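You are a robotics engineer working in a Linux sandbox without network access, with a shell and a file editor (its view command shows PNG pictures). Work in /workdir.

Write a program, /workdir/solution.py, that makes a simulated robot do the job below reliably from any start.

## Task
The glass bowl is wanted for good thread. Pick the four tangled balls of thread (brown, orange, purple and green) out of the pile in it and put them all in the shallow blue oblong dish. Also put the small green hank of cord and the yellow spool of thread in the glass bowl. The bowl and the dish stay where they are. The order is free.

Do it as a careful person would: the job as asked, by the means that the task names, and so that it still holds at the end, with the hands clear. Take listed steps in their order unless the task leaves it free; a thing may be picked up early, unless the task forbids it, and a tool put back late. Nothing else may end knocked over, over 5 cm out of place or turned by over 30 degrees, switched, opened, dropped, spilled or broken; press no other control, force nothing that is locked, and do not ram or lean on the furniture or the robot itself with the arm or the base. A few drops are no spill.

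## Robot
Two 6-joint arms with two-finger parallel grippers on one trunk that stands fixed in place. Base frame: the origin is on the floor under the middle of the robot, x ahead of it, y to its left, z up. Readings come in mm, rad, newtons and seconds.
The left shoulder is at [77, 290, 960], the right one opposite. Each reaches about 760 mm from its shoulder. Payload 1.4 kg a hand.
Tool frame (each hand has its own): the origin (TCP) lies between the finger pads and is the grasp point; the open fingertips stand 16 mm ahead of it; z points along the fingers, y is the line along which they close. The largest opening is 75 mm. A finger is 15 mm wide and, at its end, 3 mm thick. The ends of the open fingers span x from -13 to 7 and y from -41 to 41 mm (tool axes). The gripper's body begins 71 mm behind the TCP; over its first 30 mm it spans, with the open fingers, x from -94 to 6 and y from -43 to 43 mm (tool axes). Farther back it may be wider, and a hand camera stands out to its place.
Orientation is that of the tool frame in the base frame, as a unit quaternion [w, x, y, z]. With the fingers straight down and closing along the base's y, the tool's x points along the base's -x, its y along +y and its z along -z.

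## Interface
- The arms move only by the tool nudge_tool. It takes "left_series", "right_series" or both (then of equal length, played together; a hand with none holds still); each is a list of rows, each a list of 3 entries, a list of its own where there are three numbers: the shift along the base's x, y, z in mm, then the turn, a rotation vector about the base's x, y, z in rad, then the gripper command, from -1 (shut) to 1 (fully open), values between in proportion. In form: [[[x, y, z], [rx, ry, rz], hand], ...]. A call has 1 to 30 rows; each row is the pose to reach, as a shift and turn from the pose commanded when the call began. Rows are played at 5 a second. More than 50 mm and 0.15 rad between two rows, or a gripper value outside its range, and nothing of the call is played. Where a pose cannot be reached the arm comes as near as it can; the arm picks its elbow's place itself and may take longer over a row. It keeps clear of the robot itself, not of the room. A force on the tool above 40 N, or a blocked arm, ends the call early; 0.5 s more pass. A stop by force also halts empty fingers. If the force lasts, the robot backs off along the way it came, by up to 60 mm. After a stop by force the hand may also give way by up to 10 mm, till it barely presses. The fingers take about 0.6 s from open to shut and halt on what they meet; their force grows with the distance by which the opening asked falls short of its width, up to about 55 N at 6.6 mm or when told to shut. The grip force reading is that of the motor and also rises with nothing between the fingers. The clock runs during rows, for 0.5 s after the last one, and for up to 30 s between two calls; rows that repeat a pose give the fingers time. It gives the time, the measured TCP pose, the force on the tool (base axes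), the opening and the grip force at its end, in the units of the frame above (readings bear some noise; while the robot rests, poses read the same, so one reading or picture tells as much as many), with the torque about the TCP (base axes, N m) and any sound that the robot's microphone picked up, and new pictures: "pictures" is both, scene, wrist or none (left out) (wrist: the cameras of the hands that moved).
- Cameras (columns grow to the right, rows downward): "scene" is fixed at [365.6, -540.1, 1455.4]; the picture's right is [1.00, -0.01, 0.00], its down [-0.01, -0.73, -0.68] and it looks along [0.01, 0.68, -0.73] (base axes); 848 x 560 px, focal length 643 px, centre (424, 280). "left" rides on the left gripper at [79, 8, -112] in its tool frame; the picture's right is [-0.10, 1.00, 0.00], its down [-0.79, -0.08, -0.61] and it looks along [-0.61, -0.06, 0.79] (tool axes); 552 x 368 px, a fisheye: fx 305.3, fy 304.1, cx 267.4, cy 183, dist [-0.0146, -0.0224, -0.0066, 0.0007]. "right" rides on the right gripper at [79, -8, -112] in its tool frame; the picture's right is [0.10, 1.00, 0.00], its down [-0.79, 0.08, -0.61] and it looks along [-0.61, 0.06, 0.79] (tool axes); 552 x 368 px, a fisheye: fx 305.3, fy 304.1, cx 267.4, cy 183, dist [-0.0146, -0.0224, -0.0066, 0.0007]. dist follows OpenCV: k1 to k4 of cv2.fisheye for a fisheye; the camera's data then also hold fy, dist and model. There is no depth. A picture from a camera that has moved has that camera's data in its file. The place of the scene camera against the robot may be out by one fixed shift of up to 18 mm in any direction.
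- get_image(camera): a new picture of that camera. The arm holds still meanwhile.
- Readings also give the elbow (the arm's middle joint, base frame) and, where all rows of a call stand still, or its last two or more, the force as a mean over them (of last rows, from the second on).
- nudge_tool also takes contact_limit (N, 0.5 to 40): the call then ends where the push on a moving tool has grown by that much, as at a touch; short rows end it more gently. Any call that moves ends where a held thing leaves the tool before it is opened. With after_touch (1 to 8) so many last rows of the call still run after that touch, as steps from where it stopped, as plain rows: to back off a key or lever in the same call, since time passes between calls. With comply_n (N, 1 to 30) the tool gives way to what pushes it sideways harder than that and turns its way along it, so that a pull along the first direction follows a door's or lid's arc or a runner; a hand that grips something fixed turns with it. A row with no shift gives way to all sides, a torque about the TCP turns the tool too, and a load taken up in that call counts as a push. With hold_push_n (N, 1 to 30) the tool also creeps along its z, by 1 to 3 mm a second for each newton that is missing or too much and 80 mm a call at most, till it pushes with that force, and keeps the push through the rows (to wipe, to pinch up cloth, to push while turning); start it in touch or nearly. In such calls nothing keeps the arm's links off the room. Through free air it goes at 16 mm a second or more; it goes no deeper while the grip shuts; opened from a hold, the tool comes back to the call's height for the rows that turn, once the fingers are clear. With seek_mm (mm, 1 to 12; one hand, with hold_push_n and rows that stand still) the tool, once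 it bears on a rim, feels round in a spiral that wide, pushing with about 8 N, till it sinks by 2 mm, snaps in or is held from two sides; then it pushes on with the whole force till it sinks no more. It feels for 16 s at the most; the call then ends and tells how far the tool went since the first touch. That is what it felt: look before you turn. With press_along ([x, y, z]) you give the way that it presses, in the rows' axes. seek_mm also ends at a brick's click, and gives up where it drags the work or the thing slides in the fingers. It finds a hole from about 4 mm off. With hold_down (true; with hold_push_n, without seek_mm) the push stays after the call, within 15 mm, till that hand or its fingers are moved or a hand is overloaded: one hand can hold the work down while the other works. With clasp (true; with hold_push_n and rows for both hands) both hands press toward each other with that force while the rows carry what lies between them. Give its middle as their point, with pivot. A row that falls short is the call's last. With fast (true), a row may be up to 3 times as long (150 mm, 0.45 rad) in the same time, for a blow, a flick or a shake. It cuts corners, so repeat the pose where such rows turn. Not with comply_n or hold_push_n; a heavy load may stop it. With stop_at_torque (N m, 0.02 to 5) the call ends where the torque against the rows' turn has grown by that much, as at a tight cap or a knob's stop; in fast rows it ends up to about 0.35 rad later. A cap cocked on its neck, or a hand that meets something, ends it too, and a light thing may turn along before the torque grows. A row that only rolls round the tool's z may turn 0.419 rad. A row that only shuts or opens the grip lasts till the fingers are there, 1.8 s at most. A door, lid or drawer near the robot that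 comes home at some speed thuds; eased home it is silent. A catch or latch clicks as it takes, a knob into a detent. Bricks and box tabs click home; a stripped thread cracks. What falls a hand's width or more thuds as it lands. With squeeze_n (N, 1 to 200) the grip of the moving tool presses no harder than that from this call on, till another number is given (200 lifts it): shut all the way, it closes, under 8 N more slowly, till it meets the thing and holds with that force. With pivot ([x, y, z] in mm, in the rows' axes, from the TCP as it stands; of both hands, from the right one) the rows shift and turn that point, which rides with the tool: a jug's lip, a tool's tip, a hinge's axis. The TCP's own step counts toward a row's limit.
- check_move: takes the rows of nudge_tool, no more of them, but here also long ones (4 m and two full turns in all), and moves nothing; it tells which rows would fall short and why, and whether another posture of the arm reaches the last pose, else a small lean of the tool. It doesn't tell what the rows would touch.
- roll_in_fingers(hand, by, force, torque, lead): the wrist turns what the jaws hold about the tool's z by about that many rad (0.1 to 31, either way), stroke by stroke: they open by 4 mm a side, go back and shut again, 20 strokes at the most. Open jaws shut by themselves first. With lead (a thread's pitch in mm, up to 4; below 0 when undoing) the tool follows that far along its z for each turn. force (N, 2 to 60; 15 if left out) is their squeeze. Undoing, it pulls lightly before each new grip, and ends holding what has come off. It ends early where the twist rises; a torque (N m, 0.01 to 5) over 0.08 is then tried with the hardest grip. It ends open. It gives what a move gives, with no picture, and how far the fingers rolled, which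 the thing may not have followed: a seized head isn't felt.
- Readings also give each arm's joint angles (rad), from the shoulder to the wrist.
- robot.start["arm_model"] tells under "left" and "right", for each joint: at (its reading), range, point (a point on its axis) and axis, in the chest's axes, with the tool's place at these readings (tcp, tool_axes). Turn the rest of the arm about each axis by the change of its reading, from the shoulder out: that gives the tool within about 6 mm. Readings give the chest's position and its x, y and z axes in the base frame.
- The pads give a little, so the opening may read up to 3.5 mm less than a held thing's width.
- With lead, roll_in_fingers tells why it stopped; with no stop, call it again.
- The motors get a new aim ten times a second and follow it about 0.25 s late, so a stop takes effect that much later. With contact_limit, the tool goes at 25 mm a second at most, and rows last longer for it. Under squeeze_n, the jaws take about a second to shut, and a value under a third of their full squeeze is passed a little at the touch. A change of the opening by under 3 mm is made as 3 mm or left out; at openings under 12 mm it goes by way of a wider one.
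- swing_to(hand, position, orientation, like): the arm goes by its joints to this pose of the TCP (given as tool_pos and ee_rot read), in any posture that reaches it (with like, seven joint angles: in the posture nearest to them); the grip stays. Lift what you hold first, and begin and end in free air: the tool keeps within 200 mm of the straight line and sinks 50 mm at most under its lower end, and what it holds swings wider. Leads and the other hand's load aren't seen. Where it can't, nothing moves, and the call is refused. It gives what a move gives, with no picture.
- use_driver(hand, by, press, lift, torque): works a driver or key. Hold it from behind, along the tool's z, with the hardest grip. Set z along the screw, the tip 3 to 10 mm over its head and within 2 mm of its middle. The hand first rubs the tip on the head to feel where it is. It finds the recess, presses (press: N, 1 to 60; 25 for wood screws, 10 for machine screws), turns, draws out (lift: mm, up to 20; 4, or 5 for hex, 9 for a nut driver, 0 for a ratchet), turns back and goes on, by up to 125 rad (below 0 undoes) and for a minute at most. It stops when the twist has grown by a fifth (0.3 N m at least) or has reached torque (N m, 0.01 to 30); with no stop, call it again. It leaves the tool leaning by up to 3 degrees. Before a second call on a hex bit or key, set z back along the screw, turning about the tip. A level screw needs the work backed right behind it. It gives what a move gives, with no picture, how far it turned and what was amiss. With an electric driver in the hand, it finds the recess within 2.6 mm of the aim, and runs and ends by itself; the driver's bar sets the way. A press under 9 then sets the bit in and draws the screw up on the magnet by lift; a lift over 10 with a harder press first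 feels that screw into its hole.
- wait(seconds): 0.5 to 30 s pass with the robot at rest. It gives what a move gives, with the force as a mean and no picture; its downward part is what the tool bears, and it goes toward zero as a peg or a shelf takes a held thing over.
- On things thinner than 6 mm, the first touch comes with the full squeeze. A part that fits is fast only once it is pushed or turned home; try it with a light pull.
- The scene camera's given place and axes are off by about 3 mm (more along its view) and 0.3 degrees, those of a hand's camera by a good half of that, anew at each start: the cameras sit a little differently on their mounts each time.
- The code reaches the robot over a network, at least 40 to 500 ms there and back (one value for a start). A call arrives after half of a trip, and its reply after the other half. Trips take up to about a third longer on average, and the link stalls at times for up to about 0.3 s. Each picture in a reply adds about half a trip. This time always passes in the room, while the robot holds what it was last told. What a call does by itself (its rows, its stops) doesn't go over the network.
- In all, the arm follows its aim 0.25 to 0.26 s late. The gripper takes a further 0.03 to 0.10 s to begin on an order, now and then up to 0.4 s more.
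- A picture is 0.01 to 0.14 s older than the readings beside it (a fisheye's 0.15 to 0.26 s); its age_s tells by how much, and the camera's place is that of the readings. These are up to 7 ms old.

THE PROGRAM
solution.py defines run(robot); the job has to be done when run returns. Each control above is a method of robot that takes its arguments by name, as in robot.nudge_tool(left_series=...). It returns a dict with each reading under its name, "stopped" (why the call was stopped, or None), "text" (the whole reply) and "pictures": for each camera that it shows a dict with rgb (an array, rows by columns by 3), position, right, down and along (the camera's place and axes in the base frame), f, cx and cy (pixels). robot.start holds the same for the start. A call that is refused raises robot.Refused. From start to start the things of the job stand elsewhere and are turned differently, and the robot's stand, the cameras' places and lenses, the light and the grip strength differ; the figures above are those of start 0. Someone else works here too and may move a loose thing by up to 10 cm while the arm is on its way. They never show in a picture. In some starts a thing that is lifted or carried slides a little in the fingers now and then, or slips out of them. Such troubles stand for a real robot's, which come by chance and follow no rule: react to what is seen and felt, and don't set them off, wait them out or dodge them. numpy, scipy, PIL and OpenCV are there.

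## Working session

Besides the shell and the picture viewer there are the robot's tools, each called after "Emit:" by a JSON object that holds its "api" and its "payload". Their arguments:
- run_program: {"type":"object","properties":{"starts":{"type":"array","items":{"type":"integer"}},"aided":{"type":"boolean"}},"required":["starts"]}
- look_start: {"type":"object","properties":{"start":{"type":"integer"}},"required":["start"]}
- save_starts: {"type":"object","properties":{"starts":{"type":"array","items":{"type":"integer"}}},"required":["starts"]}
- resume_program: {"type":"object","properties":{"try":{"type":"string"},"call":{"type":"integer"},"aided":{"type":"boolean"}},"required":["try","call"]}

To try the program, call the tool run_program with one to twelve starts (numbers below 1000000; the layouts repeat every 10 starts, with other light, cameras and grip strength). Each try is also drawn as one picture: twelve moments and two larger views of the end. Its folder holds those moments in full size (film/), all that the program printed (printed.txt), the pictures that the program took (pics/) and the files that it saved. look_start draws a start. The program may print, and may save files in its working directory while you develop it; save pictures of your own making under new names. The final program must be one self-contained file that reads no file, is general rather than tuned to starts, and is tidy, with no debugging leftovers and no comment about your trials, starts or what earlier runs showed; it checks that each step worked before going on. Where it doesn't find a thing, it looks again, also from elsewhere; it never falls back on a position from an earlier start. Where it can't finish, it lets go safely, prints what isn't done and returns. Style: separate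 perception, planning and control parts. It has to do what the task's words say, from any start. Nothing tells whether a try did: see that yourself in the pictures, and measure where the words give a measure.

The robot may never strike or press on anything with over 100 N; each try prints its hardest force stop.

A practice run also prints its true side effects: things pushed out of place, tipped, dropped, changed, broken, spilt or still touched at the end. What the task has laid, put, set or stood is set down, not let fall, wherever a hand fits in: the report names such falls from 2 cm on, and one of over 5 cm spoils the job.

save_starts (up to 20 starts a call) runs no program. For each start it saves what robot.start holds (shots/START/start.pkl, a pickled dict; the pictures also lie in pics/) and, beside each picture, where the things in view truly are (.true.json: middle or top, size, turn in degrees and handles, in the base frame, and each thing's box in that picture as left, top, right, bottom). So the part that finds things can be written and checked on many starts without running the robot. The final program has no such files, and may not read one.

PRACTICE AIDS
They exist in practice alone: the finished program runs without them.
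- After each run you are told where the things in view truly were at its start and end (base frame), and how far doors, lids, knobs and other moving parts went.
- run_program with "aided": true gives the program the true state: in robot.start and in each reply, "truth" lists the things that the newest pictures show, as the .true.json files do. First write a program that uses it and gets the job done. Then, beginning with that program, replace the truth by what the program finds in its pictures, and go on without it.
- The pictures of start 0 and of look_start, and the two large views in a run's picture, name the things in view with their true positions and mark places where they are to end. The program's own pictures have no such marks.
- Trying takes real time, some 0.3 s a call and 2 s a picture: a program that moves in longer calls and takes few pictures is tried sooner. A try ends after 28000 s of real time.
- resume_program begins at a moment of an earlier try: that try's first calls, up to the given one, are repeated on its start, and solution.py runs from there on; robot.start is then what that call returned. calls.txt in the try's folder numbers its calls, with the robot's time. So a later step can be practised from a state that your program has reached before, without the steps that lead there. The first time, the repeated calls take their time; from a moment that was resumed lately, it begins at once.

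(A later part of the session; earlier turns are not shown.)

View /workdir/dev/m0.png

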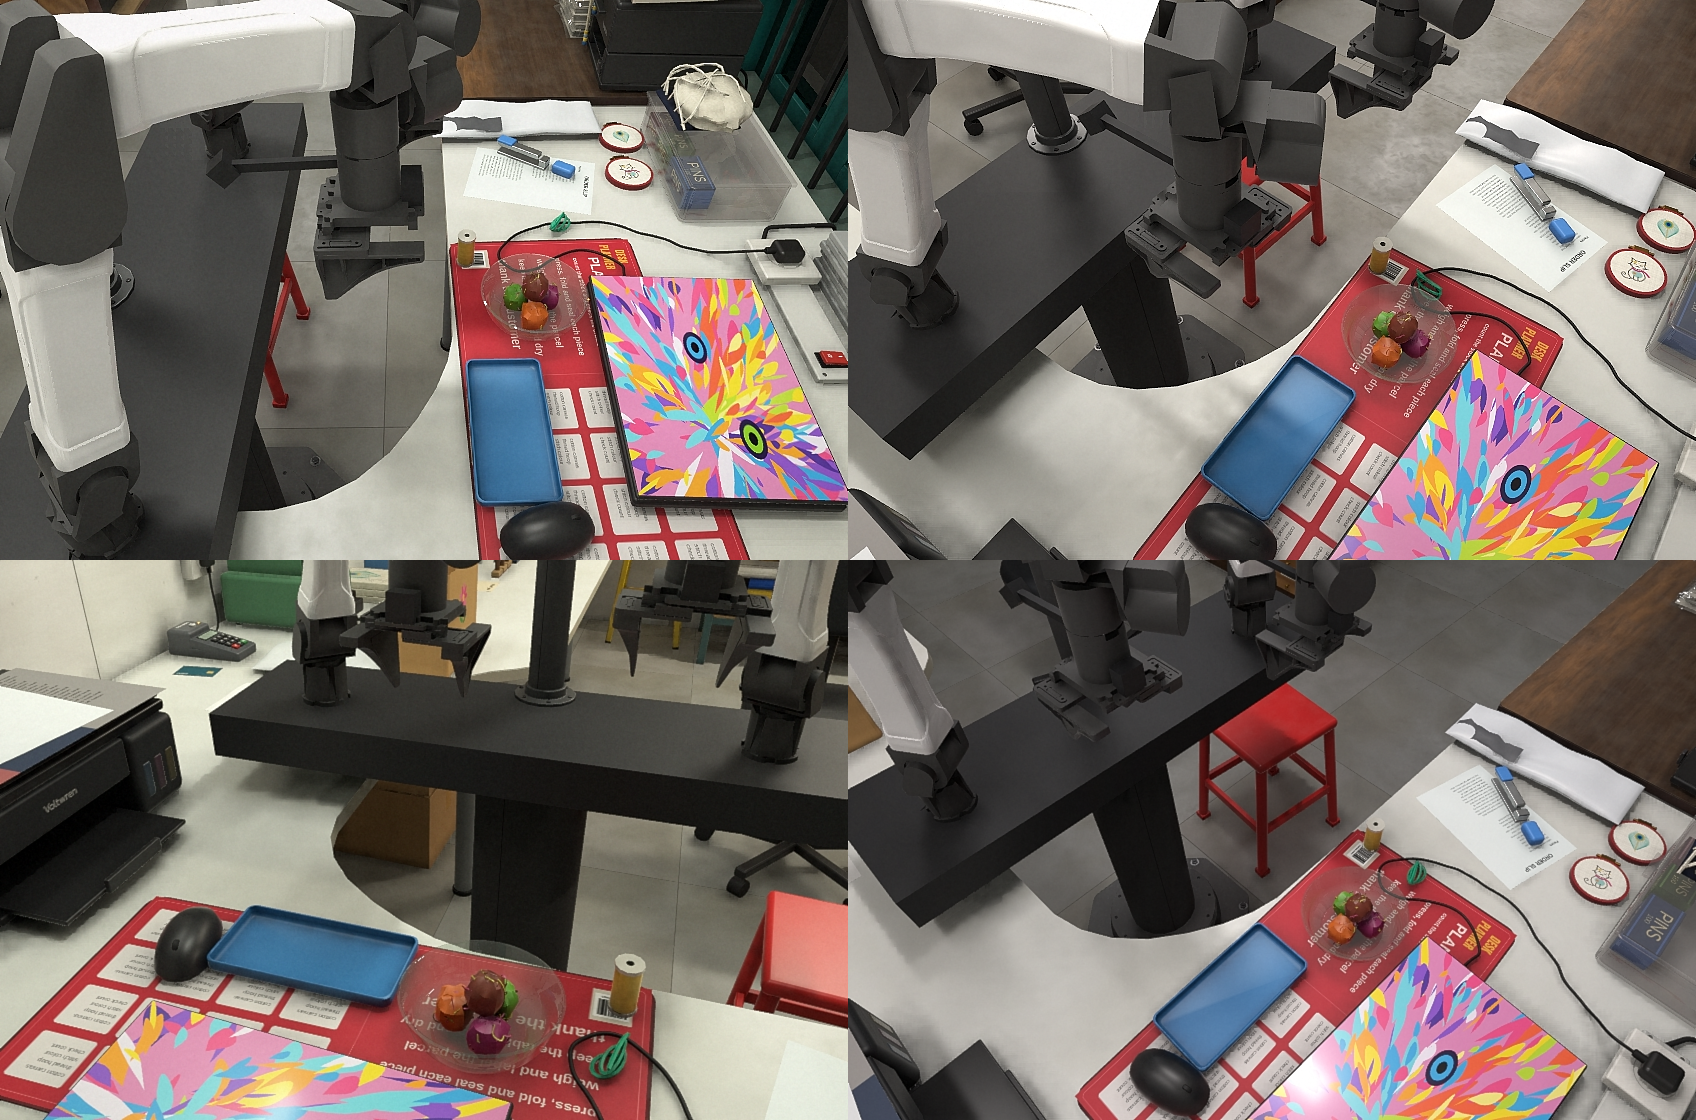

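View /workdir/dev/m4.png

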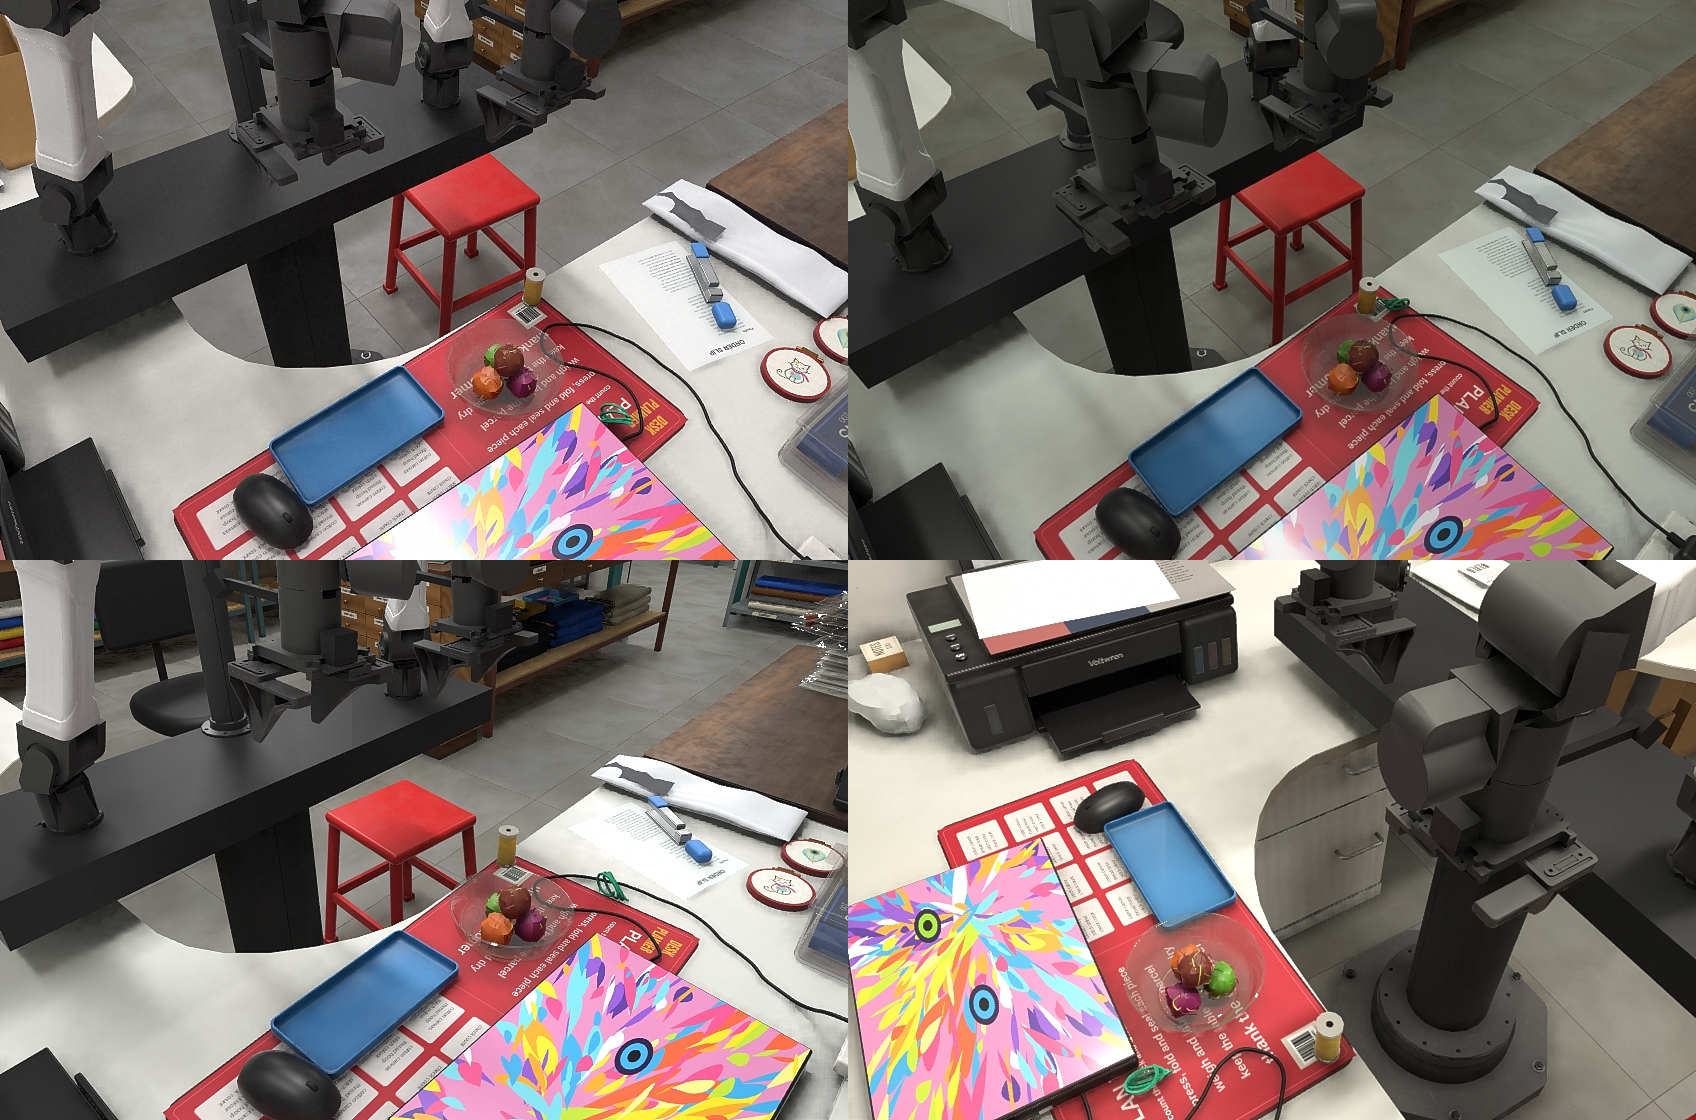

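View /workdir/dev/m8.png

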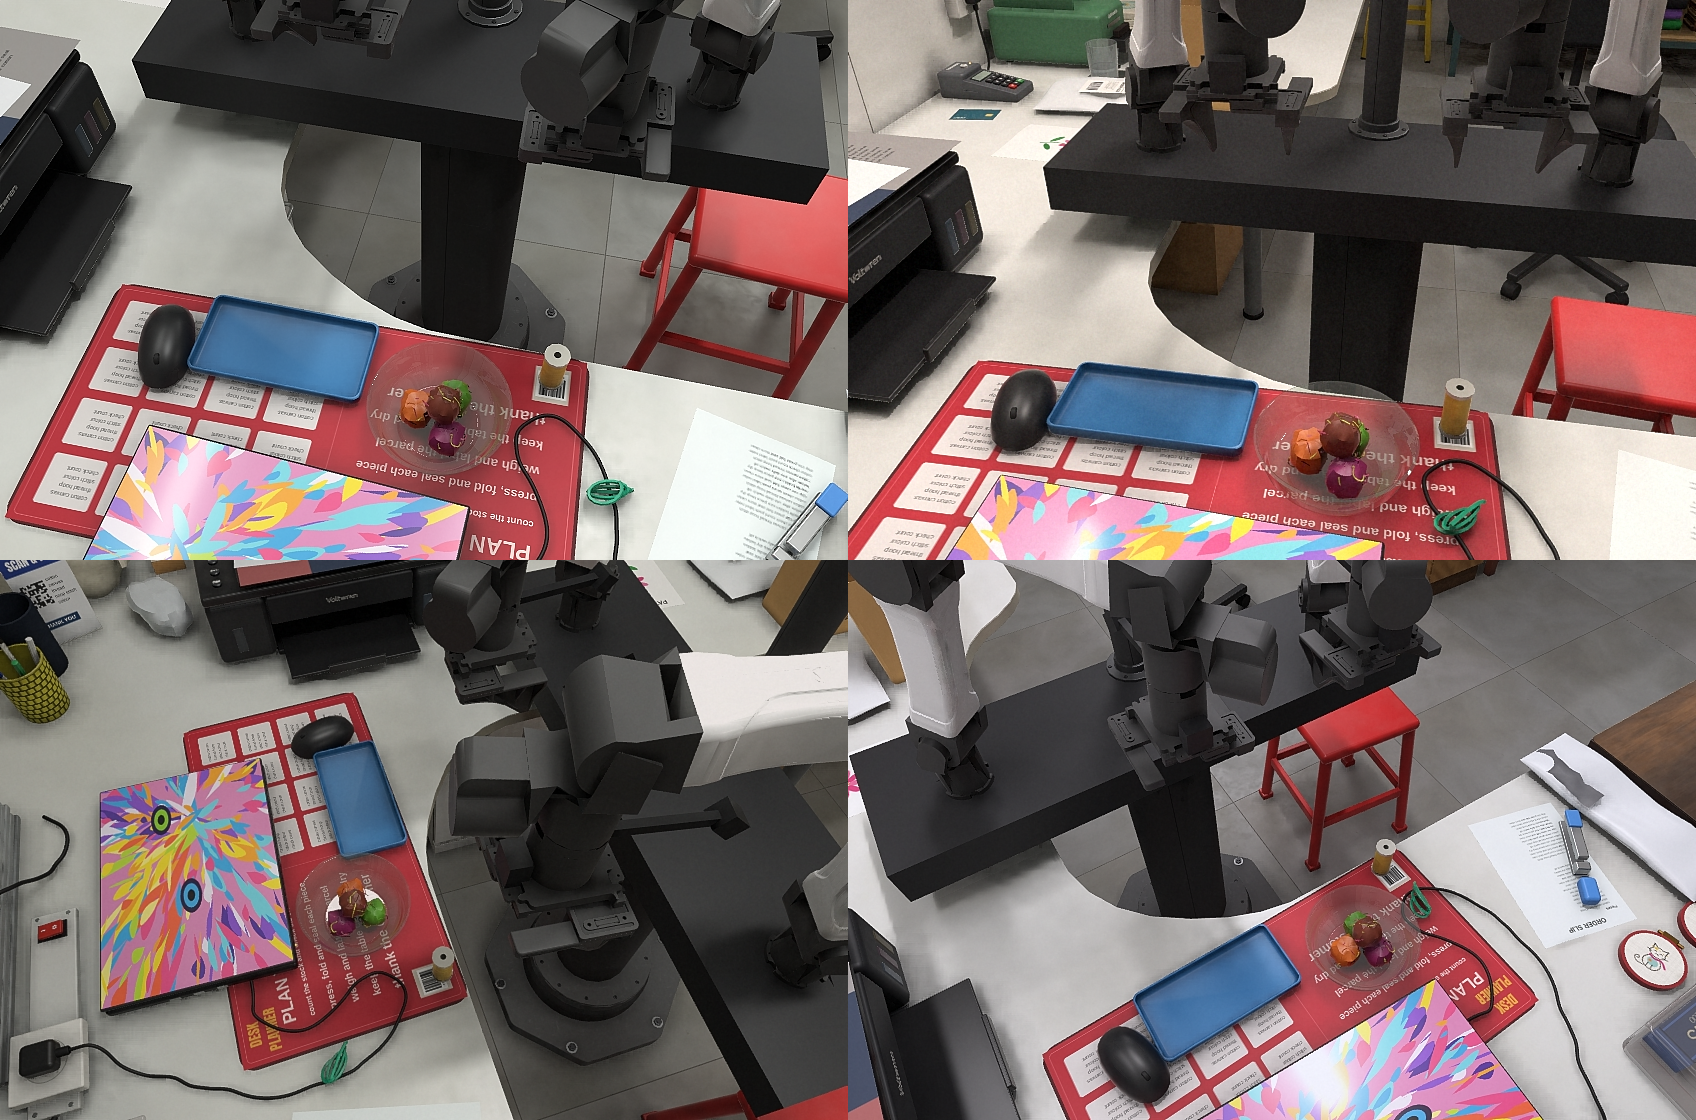

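```bash
cd /workdir; cat > dev/crops.py <<'E'
import cv2,numpy as np,json
rows=[]
for name,sz in (('cord hank',40),('glass bowl',80),('thread spool',40)):
    cs=[]
    for s in range(20):
        im=cv2.imread(f'shots/{s}/pics/000_scene.png')
        ts=[t for t in json.load(open(f'shots/{s}/pics/000_scene.true.json'))['things'] if t['name']==name]
        if not ts: cs.append(np.zeros((320,320,3),np.uint8)); continue
        b=ts[0]['box']; c=((b[0]+b[2])/2,(b[1]+b[3])/2)
        cr=cv2.getRectSubPix(im,(2*sz,2*sz),c)
        cs.append(cv2.resize(cr,(320,320),interpolation=cv2.INTER_CUBIC))
    cv2.imwrite(f'dev/c_{name.split()[1]}.png',np.vstack([np.hstack(cs[k:k+5]) for k in range(0,20,5)]))
ims=[cv2.imread(f'shots/{s}/pics/000_{c}.png') for s in range(3) for c in('left','right')]
cv2.imwrite('dev/w.png',np.vstack([np.hstack(ims[k:k+2]) for k in range(0,6,2)]))
E
python3 dev/crops.py
```

```text
(no output)
```

View /workdir/dev/c_hank.png

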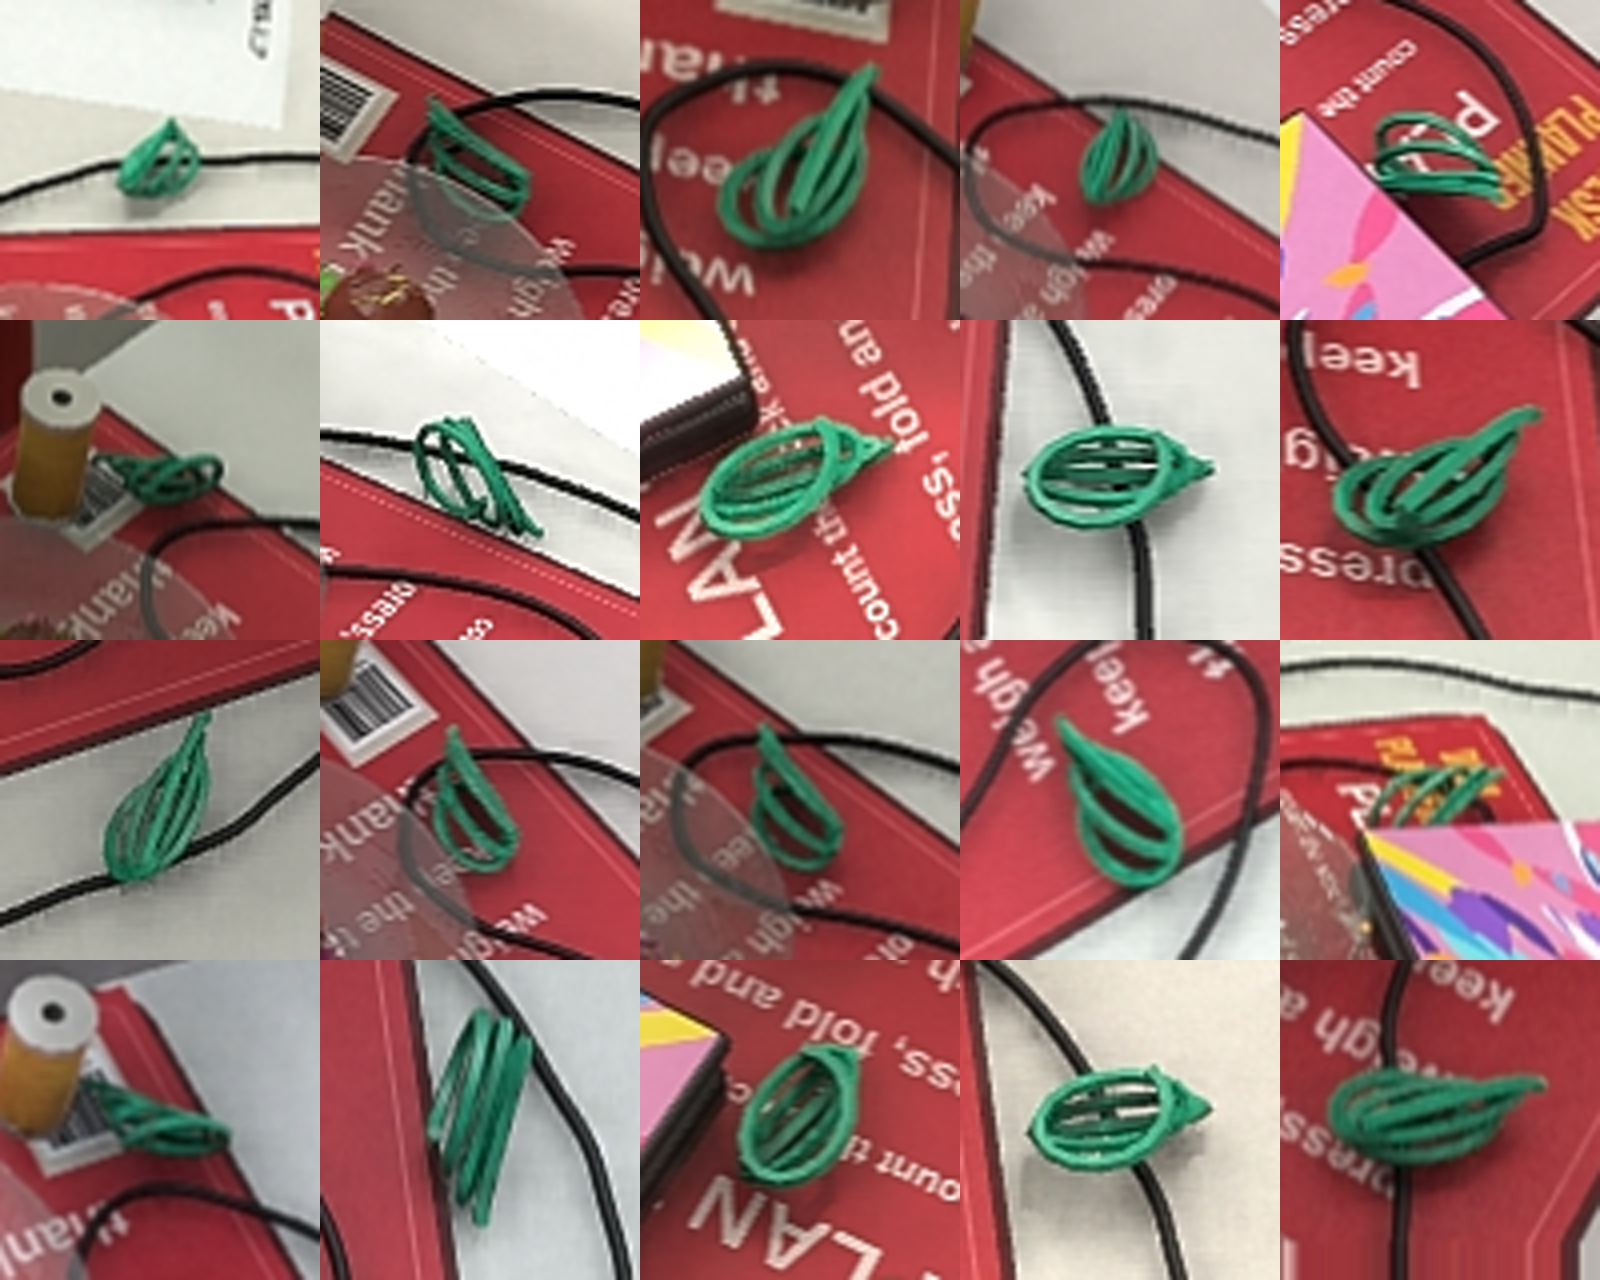

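View /workdir/dev/c_bowl.png

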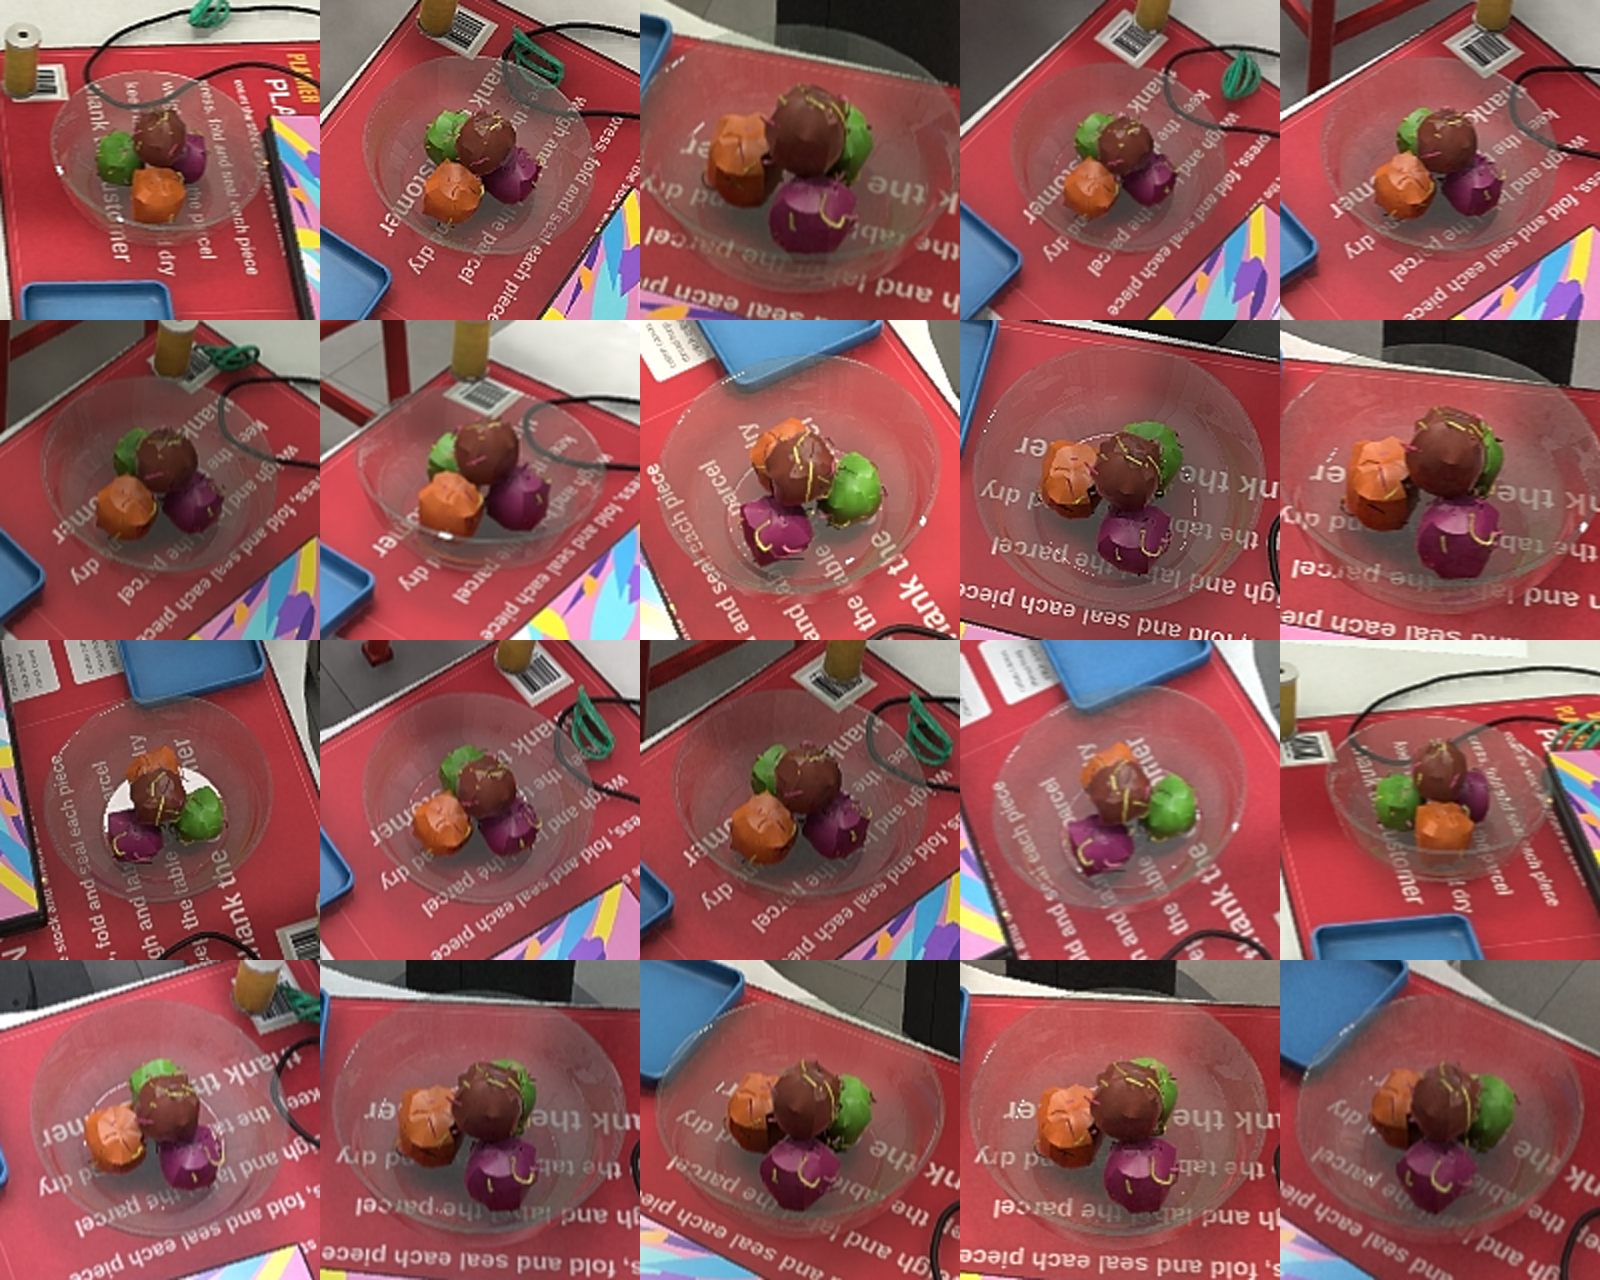

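View /workdir/dev/w.png

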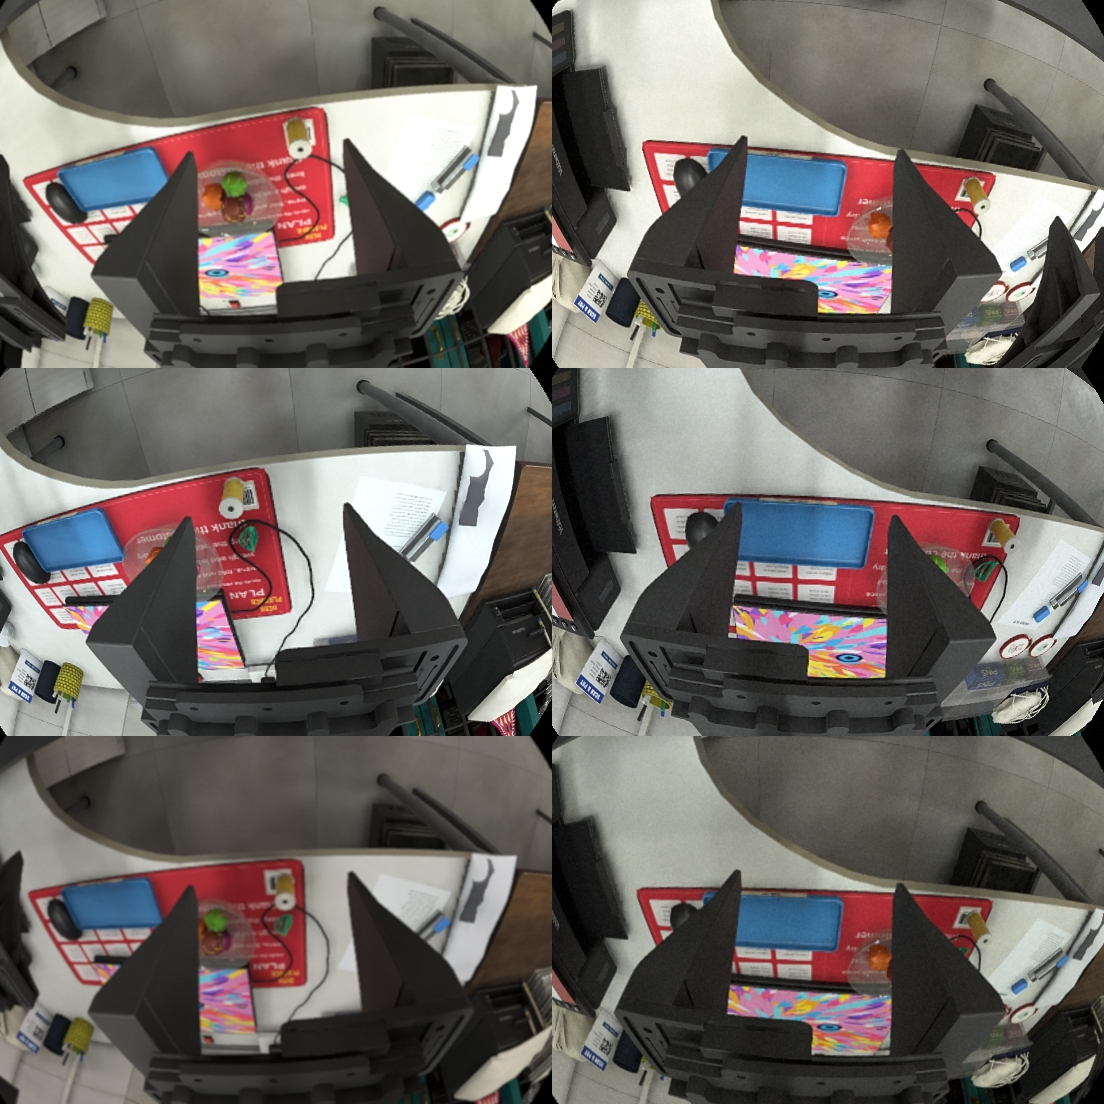

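```bash
cd /workdir; cat > dev/kin.py <<'E'
import numpy as np
from scipy.spatial.transform import Rotation as Rot
def quat_R(q): return Rot.from_quat([q[1],q[2],q[3],q[0]]).as_matrix()
def R_quat(R):
    q=Rot.from_matrix(R).as_quat(); return [float(q[3]),float(q[0]),float(q[1]),float(q[2])]
def rv(v): return Rot.from_rotvec(v).as_matrix()
class Arm:
    def __init__(s,start,side):
        m=start['arm_model'][side]; s.side=side
        s.at=np.array(m['at']); s.range=np.array(m['range'])
        c=np.array(start['chest position'])
        s.pt=np.array(m['point'])+c; s.ax=np.array(m['axis']); s.tcp=np.array(m['tcp'])+c; s.R0=np.array(m['tool_axes']).T
        u,_,v=np.linalg.svd(s.R0); s.R0=u@v
    def fk(s,q,jac=False):
        R=np.eye(3); t=np.zeros(3); A=[];P=[]
        for i in range(7):
            A.append(R@s.ax[i]); P.append(R@s.pt[i]+t)
            Ri=rv(s.ax[i]*(q[i]-s.at[i]))
            t=t+R@(s.pt[i]-Ri@s.pt[i]); R=R@Ri
        p=R@s.tcp+t
        if jac:
            A=np.array(A);P=np.array(P)
            return p,R@s.R0,np.vstack([np.cross(A,p-P).T,A.T]),P
        return p,R@s.R0
    def ik(s,p,R,q=None):
        q=s.at.copy() if q is None else np.array(q,float)
        for it in range(100):
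            pp,RR,J,_=s.fk(q,True)
            e=np.r_[(p-pp)/200,Rot.from_matrix(R@RR.T).as_rotvec()]
            if np.linalg.norm(e)<1e-4: break
            J[:3]/=200
            dq=J.T@np.linalg.solve(J@J.T+1e-3*np.eye(6),e)
            dq*=min(1,0.3/np.abs(dq).max())
            q=np.clip(q+dq,s.range[:,0],s.range[:,1])
        return q,np.linalg.norm(e)
    def orient(s,p,tilt,roll):
        d=np.array(p[:2])-s.pt[0,:2]; a=np.arctan2(d[1],d[0])
        return rv([0,0,a])@rv([0,-np.radians(tilt),0])@rv([0,0,np.radians(roll)])@np.diag([-1.,1,-1])
E
cat > solution.py <<'E'
import sys,pickle
sys.path.insert(0,'/workdir/dev')
import numpy as np
from scipy.spatial.transform import Rotation as Rot
def quat_R(q): return Rot.from_quat([q[1],q[2],q[3],q[0]]).as_matrix()
def rv(v): return Rot.from_rotvec(v).as_matrix()
def orient(side,p,tilt,roll):
    d=np.array(p[:2])-np.array([60,300 if side=='left' else -300]); a=np.arctan2(d[1],d[0])
    return rv([0,0,a])@rv([0,-np.radians(tilt),0])@rv([0,0,np.radians(roll)])@np.diag([-1.,1,-1])
def run(robot):
    log=[robot.start]; st={'r':robot.start}
    def go(side,p,R,g=1.0,pics=None):
        r=st['r']; p0=np.array(r[side+'_tool_pos']); R0=quat_R(r[side+'_ee_rot'])
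        d=np.array(p)-p0; w=Rot.from_matrix(R@R0.T).as_rotvec()
        n=int(max(1,np.ceil(np.linalg.norm(d)/30),np.ceil(np.linalg.norm(w)/0.12)))
        rows=[[list(d*(i+1)/n),list(w*(i+1)/n),g] for i in range(n)]
        rows=(rows+[rows[-1]]*2)[:30]
        kw={side+'_series':rows}
        if pics: kw['pictures']=pics
        r=robot.nudge_tool(**kw); st['r']=r; r['target']=(side,np.array(p),R); log.append(r)
        print(side,np.round(p),'err',np.round(np.array(r[side+'_tool_pos'])-p,1),np.round(np.degrees(Rot.from_matrix(quat_R(r[side+'_ee_rot'])@R.T).as_rotvec()),1),r[side+'_force'],r['stopped'],r['t'])
        return r
    T={t['name']:np.array(t['centre']) for t in (robot.start['truth'] if isinstance(robot.start['truth'],list) else robot.start['truth']['things'])}
    b=T['glass bowl']; d=T['washing tablet dish']
    for side,poses in (('left',[(b+[-60,40,170],15,0),(b+[0,0,110],30,0),(b+[0,0,85],20,60),(b+[0,0,85],15,100),(b+[0,0,150],25,100),(b+[0,0,100],25,0),(b+[0,0,85],20,-60),(b+[0,0,85],15,-100),(b+[-30,120,90],10,-45),(b+[-30,120,90],10,45),(b+[-80,110,100],0,0),(b+[-40,-120,80],35,45),([300,250,985],0,0)]),
                       ('right',[(d+[-30,0,170],0,0),(d+[0,0,80],0,0),(d+[0,0,60],0,-70),(b+[0,0,100],35,-70),(b+[0,0,100],30,-100),(b+[0,0,100],40,0),(b+[0,0,100],30,90),(d+[0,0,100],10,45),([300,-250,985],0,0)])):
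        for p,t,ro in poses:
            R=orient(side,p,t,ro)
            go(side,p,R); r=go(side,p,R,pics='both')
    print(r['text'])
    pickle.dump(log,open('log.pkl','wb'))
E
```

```text
(no output)
```

Emit:
{"api": "run_program", "payload": {"starts": [0], "aided": true}}

```text
start 0: the program ran to its end; ended at 97 s after 44 calls; force stops 0; side effects: none; picture: runs/002_start0/film.png
truly, at the start (base frame, mm): thread tangle middle [521.0, 54.0, 798.0], turned -93.0 degrees; washing tablet dish middle [470.0, -139.0, 750.0], turned -90.0 degrees; thread tangle middle [520.0, 26.0, 767.0], turned -90.0 degrees; thread tangle middle [541.0, 62.0, 767.0], turned -90.0 degrees; thread tangle middle [499.0, 63.0, 767.0], turned -90.0 degrees; cord hank middle [590.0, 235.0, 754.0], turned -160.0 degrees; glass bowl middle [520.0, 50.0, 768.0], turned -90.0 degrees; thread spool middle [432.0, 159.0, 770.0], turned -160.0 degrees; mouse middle [497.0, -272.0, 759.0], turned -76.0 degrees; desk mat middle [562.0, -78.0, 741.0], turned -88.0 degrees; laptop cord middle [651.0, 187.0, 747.0]; order slip middle [563.0, 368.0, 740.0], its own corners [[474.0, 466.0, 740.0], [438.0, 323.0, 740.0], [652.0, 270.0, 740.0], [687.0, 413.0, 740.0]], 100% lying open; stapler arm middle [543.0, 435.0, 764.0], turned to -0.0 degrees (shut 0.0, open 7.0)
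truly, at the end (base frame, mm): thread tangle middle [521.0, 54.0, 798.0], turned -93.0 degrees; washing tablet dish middle [470.0, -139.0, 750.0], turned -90.0 degrees; thread tangle middle [520.0, 26.0, 767.0], turned -90.0 degrees; thread tangle middle [541.0, 62.0, 767.0], turned -90.0 degrees; thread tangle middle [499.0, 63.0, 767.0], turned -90.0 degrees; cord hank middle [590.0, 235.0, 754.0], turned -160.0 degrees; glass bowl middle [520.0, 50.0, 768.0], turned -90.0 degrees; thread spool middle [432.0, 159.0, 770.0], turned -160.0 degrees; mouse middle [497.0, -272.0, 759.0], turned -76.0 degrees; printer output tray middle [405.0, -470.0, 761.0], slid to 75.0 (shut 0.0, open 85.0); newspaper middle [370.0, -610.0, 896.0], its own corners [[562.0, -486.0, 896.0], [182.0, -479.0, 896.0], [178.0, -734.0, 897.0], [558.0, -741.0, 897.0]], 100% lying open; stapler arm middle [543.0, 435.0, 764.0], turned to -0.0 degrees (shut 0.0, open 7.0); order slip middle [563.0, 368.0, 740.0], its own corners [[474.0, 466.0, 740.0], [438.0, 323.0, 740.0], [652.0, 270.0, 740.0], [687.0, 413.0, 740.0]], 100% lying open; scanner lid middle [374.0, -624.0, 890.0], turned to -0.0 degrees (shut 0.0, open 70.0); sheet of paper middle [405.0, -620.0, 897.0], its own corners [[565.0, -534.0, 897.0], [270.0, -498.0, 897.0], [245.0, -706.0, 896.0], [540.0, -742.0, 896.0]], 100% lying open; stapler middle [555.0, 426.0, 750.0], turned -125.0 degrees
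truly, parts that move: stapler arm turns from 0 (shut) to 7 (open) degrees: -0 at the start, -0 to -0 on the way, -0 at the end; laptop lid turns from 0 (shut) to 105 (open) degrees: -0 at the start, -0 to -0 on the way, -0 at the end; printer output tray slides from 0 (shut) to 85 (open) mm: 75 at the start, 75 to 75 on the way, 75 at the end; extension board switch turns from -7 (shut) to 7 (open) degrees: 7 at the start, 7 to 7 on the way, 7 at the end; printer power key slides from 0 (shut) to 3 (open) mm: -0 at the start, -0 to -0 on the way, -0 at the end; scanner lid turns from 0 (shut) to 70 (open) degrees: -0 at the start, -0 to -0 on the way, -0 at the end
r [-1.1  0.2 -1. ] [0.1 0.2 0.2] [1.6, -1.1, -0.3] None 56.5
right [ 440. -139.  920.] err [ 0.2 -0.2  2.8] [ 0.  -0.8 -0.1] [-8.5, -3.1, -2.3] None 59.2
right [ 440. -139.  920.] err [-0.1  0.1  0. ] [-0.   0.2  0.2] [-4.3, -1.5, -1.6] None 60.5
right [ 470. -139.  830.] err [-1.   1.   1.4] [ 0.1 -0.1  0.1] [-3.6, -1.1, 0.3] None 62.6
right [ 470. -139.  830.] err [ 0.3 -0.4 -0.7] [-0.   0.1 -0.1] [-6.3, -1.5, 0.4] None 64.0
right [ 470. -139.  810.] err [-1.1 -0.2 -9.8] [0.2 0.9 0.3] [4.9, 2.3, -0.8] None 67.5
right [ 470. -139.  810.] err [0.4 0.9 0.4] [ 0.3  0.  -0.1] [5.3, 2.3, -1.3] None 68.8
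right [520.  50. 868.] err [ 1.  -4.8  7.6] [ 0.2 -0.5 -0.7] [-3.4, -2.4, -1.2] None 71.5
right [520.  50. 868.] err [ 1.7 -0.1  2.1] [ 0.3 -0.4 -0.1] [-5.4, -3.1, -0.2] None 72.8
right [520.  50. 868.] err [2.1 4.1 1.5] [ 0.4 -0.8  0.9] [1.1, 0.7, 0.4] None 75.1
right [520.  50. 868.] err [-3.6 -0.5 -6.1] [-0.4  1.   0. ] [-2.4, -1.0, -1.1] None 76.4
right [520.  50. 868.] err [ 0.6 -2.4 -6.8] [-0.3  0.9 -1.1] [1.9, 1.7, -1.5] None 80.8
right [520.  50. 868.] err [ 0.5 -0.1 -0.3] [ 0.1 -0.1  0.1] [5.6, 3.0, 0.0] None 82.1
right [520.  50. 868.] err [-0.4  2.2  7.4] [0.5 0.8 0.5] [-1.0, -0.4, -0.3] None 86.2
right [520.  50. 868.] err [0.3 0.1 2.4] [-0.2  0.3  0.3] [2.5, 1.1, 0.4] None 87.5
right [ 470. -139.  850.] err [-4.3  0.4 -6.1] [-1.1  0.5  0.5] [-0.7, -0.9, -1.7] None 90.8
right [ 470. -139.  850.] err [-1.4 -0.9 -2.6] [-0.3  0.2  0. ] [-0.4, 0.4, -1.8] None 92.1
right [ 300 -250  985] err [5.1 0.8 5.4] [-0.2 -1.3 -0.1] [3.4, 1.0, 0.6] None 95.2
right [ 300 -250  985] err [-0.8  0.   0.6] [-0.1 -0.  -0.3] [-1.4, 0.1, -0.9] None 96.5
t: 96.5
left_tool_pos: [298.7, 250.9, 984.6]
left_ee_rot: [-0.001, 0.1, 0.995, 0.002]
left_force: [2.0, -0.9, 0.0]
left_mean force: [1.07, -0.57, -0.11]
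left_wrist_torque: [0.0, 0.0, 0.05]
left_opening: 74.9
left_gripper_force: 0.0
left_joint angles: [0.204, 0.061, 0.0, 1.745, 1.339, 1.574, 0.003]
left_elbow: [95.1, 293.1, 1223.9]
right_tool_pos: [299.2, -250.0, 985.6]
right_ee_rot: [0.0, -0.1, 0.995, -0.001]
right_force: [-1.4, 0.1, -0.9]
right_mean force: [0.49, 0.49, 0.1]
right_wrist_torque: [-0.03, -0.02, -0.02]
right_opening: 74.9
right_gripper_force: 0.0
right_joint angles: [0.206, 0.061, 0.0, 1.738, 1.34, 1.573, 0.005]
right_elbow: [96.0, -293.0, 1222.9]
right joints allow a turn about the tool's z of: [2.094, -2.094]
chest position: [-0.2, -0.0, 959.9]
chest axes: [[1.0, 0.0, 0.0], [0.0, 1.0, 0.0], [0.0, 0.0, 1.0]]
```

```bash
cd /workdir; ls runs/002_start0 runs/002_start0/pics | head -30; head -27 runs/002_start0/printed.txt; python3 -c "
import cv2,numpy as np,glob
fs=sorted(glob.glob('runs/002_start0/pics/*_left.png'))[1:13]
ims=[cv2.imread(f) for f in fs]
cv2.imwrite('dev/w.png',np.vstack([np.hstack(ims[k:k+3]) for k in range(0,12,3)]))
"
```

```text
runs/002_start0:
calls.txt
film
film.png
log.pkl
pics
printed.txt
solution.py

runs/002_start0/pics:
000_left.json
000_left.png
000_right.json
000_right.png
000_scene.json
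000_scene.png
002_left.json
002_left.png
002_scene.json
002_scene.png
004_left.json
004_left.png
004_scene.json
004_scene.png
006_left.json
006_left.png
006_scene.json
006_scene.png
008_left.json
008_left.png
left [460.  90. 938.] err [-1.6  0.6  2.4] [ 0.3 -0.1  0.5] [-6.0, 2.4, -1.2] None 2.3
left [460.  90. 938.] err [ 1.4 -1.3  2.1] [-0.4 -0.4 -0. ] [-2.6, 0.7, 0.9] None 3.6
left [520.  50. 878.] err [2.3 0.  4.2] [-0.6 -0.1  0.2] [1.4, -0.5, 1.9] None 5.7
left [520.  50. 878.] err [-0.5 -0.3 -1.8] [ 0.   0.1 -0.1] [0.9, -1.0, 1.7] None 7.0
left [520.  50. 853.] err [ 0.9 -1.   0.1] [-0.  -0.5 -1.3] [-2.4, 1.5, 0.7] None 10.1
left [520.  50. 853.] err [-0.4  0.  -1.7] [-0.2  0.1 -0.2] [1.0, -0.9, 0.9] None 11.4
left [520.  50. 853.] err [ -4.9   2.1 -13.3] [ 0.3  1.9 -0.1] [4.2, -3.0, -1.0] None 13.9
left [520.  50. 853.] err [-1.3  0.2 -1.9] [-0.3  0.5  0. ] [1.3, 0.6, -2.5] None 15.3
left [520.  50. 918.] err [ 4.3 -1.9  5.1] [-0.3 -0.7  0.4] [5.5, -2.5, 0.4] None 17.2
left [520.  50. 918.] err [-0.4  0.3  0. ] [ 0.2 -0.1  0.3] [4.5, -1.4, 0.6] None 18.6
left [520.  50. 868.] err [ 0.3  2.2 10.3] [-1.   0.3  0.1] [-2.5, 2.7, 0.3] None 22.9
left [520.  50. 868.] err [ 1.1 -0.5  1.6] [-0.2 -0.1 -0.1] [-0.7, 0.1, 1.2] None 24.1
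left [520.  50. 853.] err [ 1.  -0.8 -3.9] [ 0.1 -0.9  0. ] [0.2, -0.1, -0.1] None 27.2
left [520.  50. 853.] err [-3.3  1.9 -4.9] [ 0.8  0.3 -0.1] [-6.4, 4.4, -0.9] None 28.7
left [520.  50. 853.] err [ 1.9 -0.6 -5.1] [0.3 0.5 0.5] [4.6, -3.3, -2.1] None 31.2
left [520.  50. 853.] err [-1.2  1.3 -0.3] [ 0.2  0.2 -0.1] [4.8, -2.9, -0.6] None 32.5
left [490. 170. 858.] err [ 1.1 -2.4  1.1] [ 0.8 -0.3 -0.8] [6.7, -3.2, -1.1] None 35.8
left [490. 170. 858.] err [-0.2  0.8  1.1] [ 0.2 -0.   0. ] [4.6, -2.0, -0.5] None 37.1
left [490. 170. 858.] err [-2.  -0.6 -1. ] [0.7 0.3 0.3] [2.8, -1.2, -0.4] None 41.2
left [490. 170. 858.] err [-0.7  0.4 -0.7] [0.2 0.  0.3] [1.7, -1.0, -1.7] None 42.5
left [440. 160. 868.] err [ 2.  -0.9  8. ] [-1.4 -0.6  0.5] [-3.2, 0.5, 0.2] None 45.5
left [440. 160. 868.] err [0.8 0.6 3. ] [-0.4 -0.2 -0.1] [-1.6, 1.4, 0.3] None 46.8
left [480. -70. 848.] err [-1.1  0.7 -0.6] [ 0.2  0.6 -0.9] [-4.6, 2.6, 1.0] None 49.7
left [480. -70. 848.] err [ 1.9  0.3 -0.9] [ 0.3 -0.4  0.4] [2.4, 0.1, 0.9] None 51.0
left [300 250 985] err [ 1.7 -4.8 -4.4] [ 0.1 -0.   0.2] [1.7, -1.1, 0.7] None 55.2
left [300 250 985] err [-1.1  0.2 -1. ] [0.1 0.2 0.2] [1.6, -1.1, -0.3] None 56.5
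right [ 440. -139.  920.] err [ 0.2 -0.2  2.8] [ 0.  -0.8 -0.1] [-8.5, -3.1, -2.3] None 59.2
```

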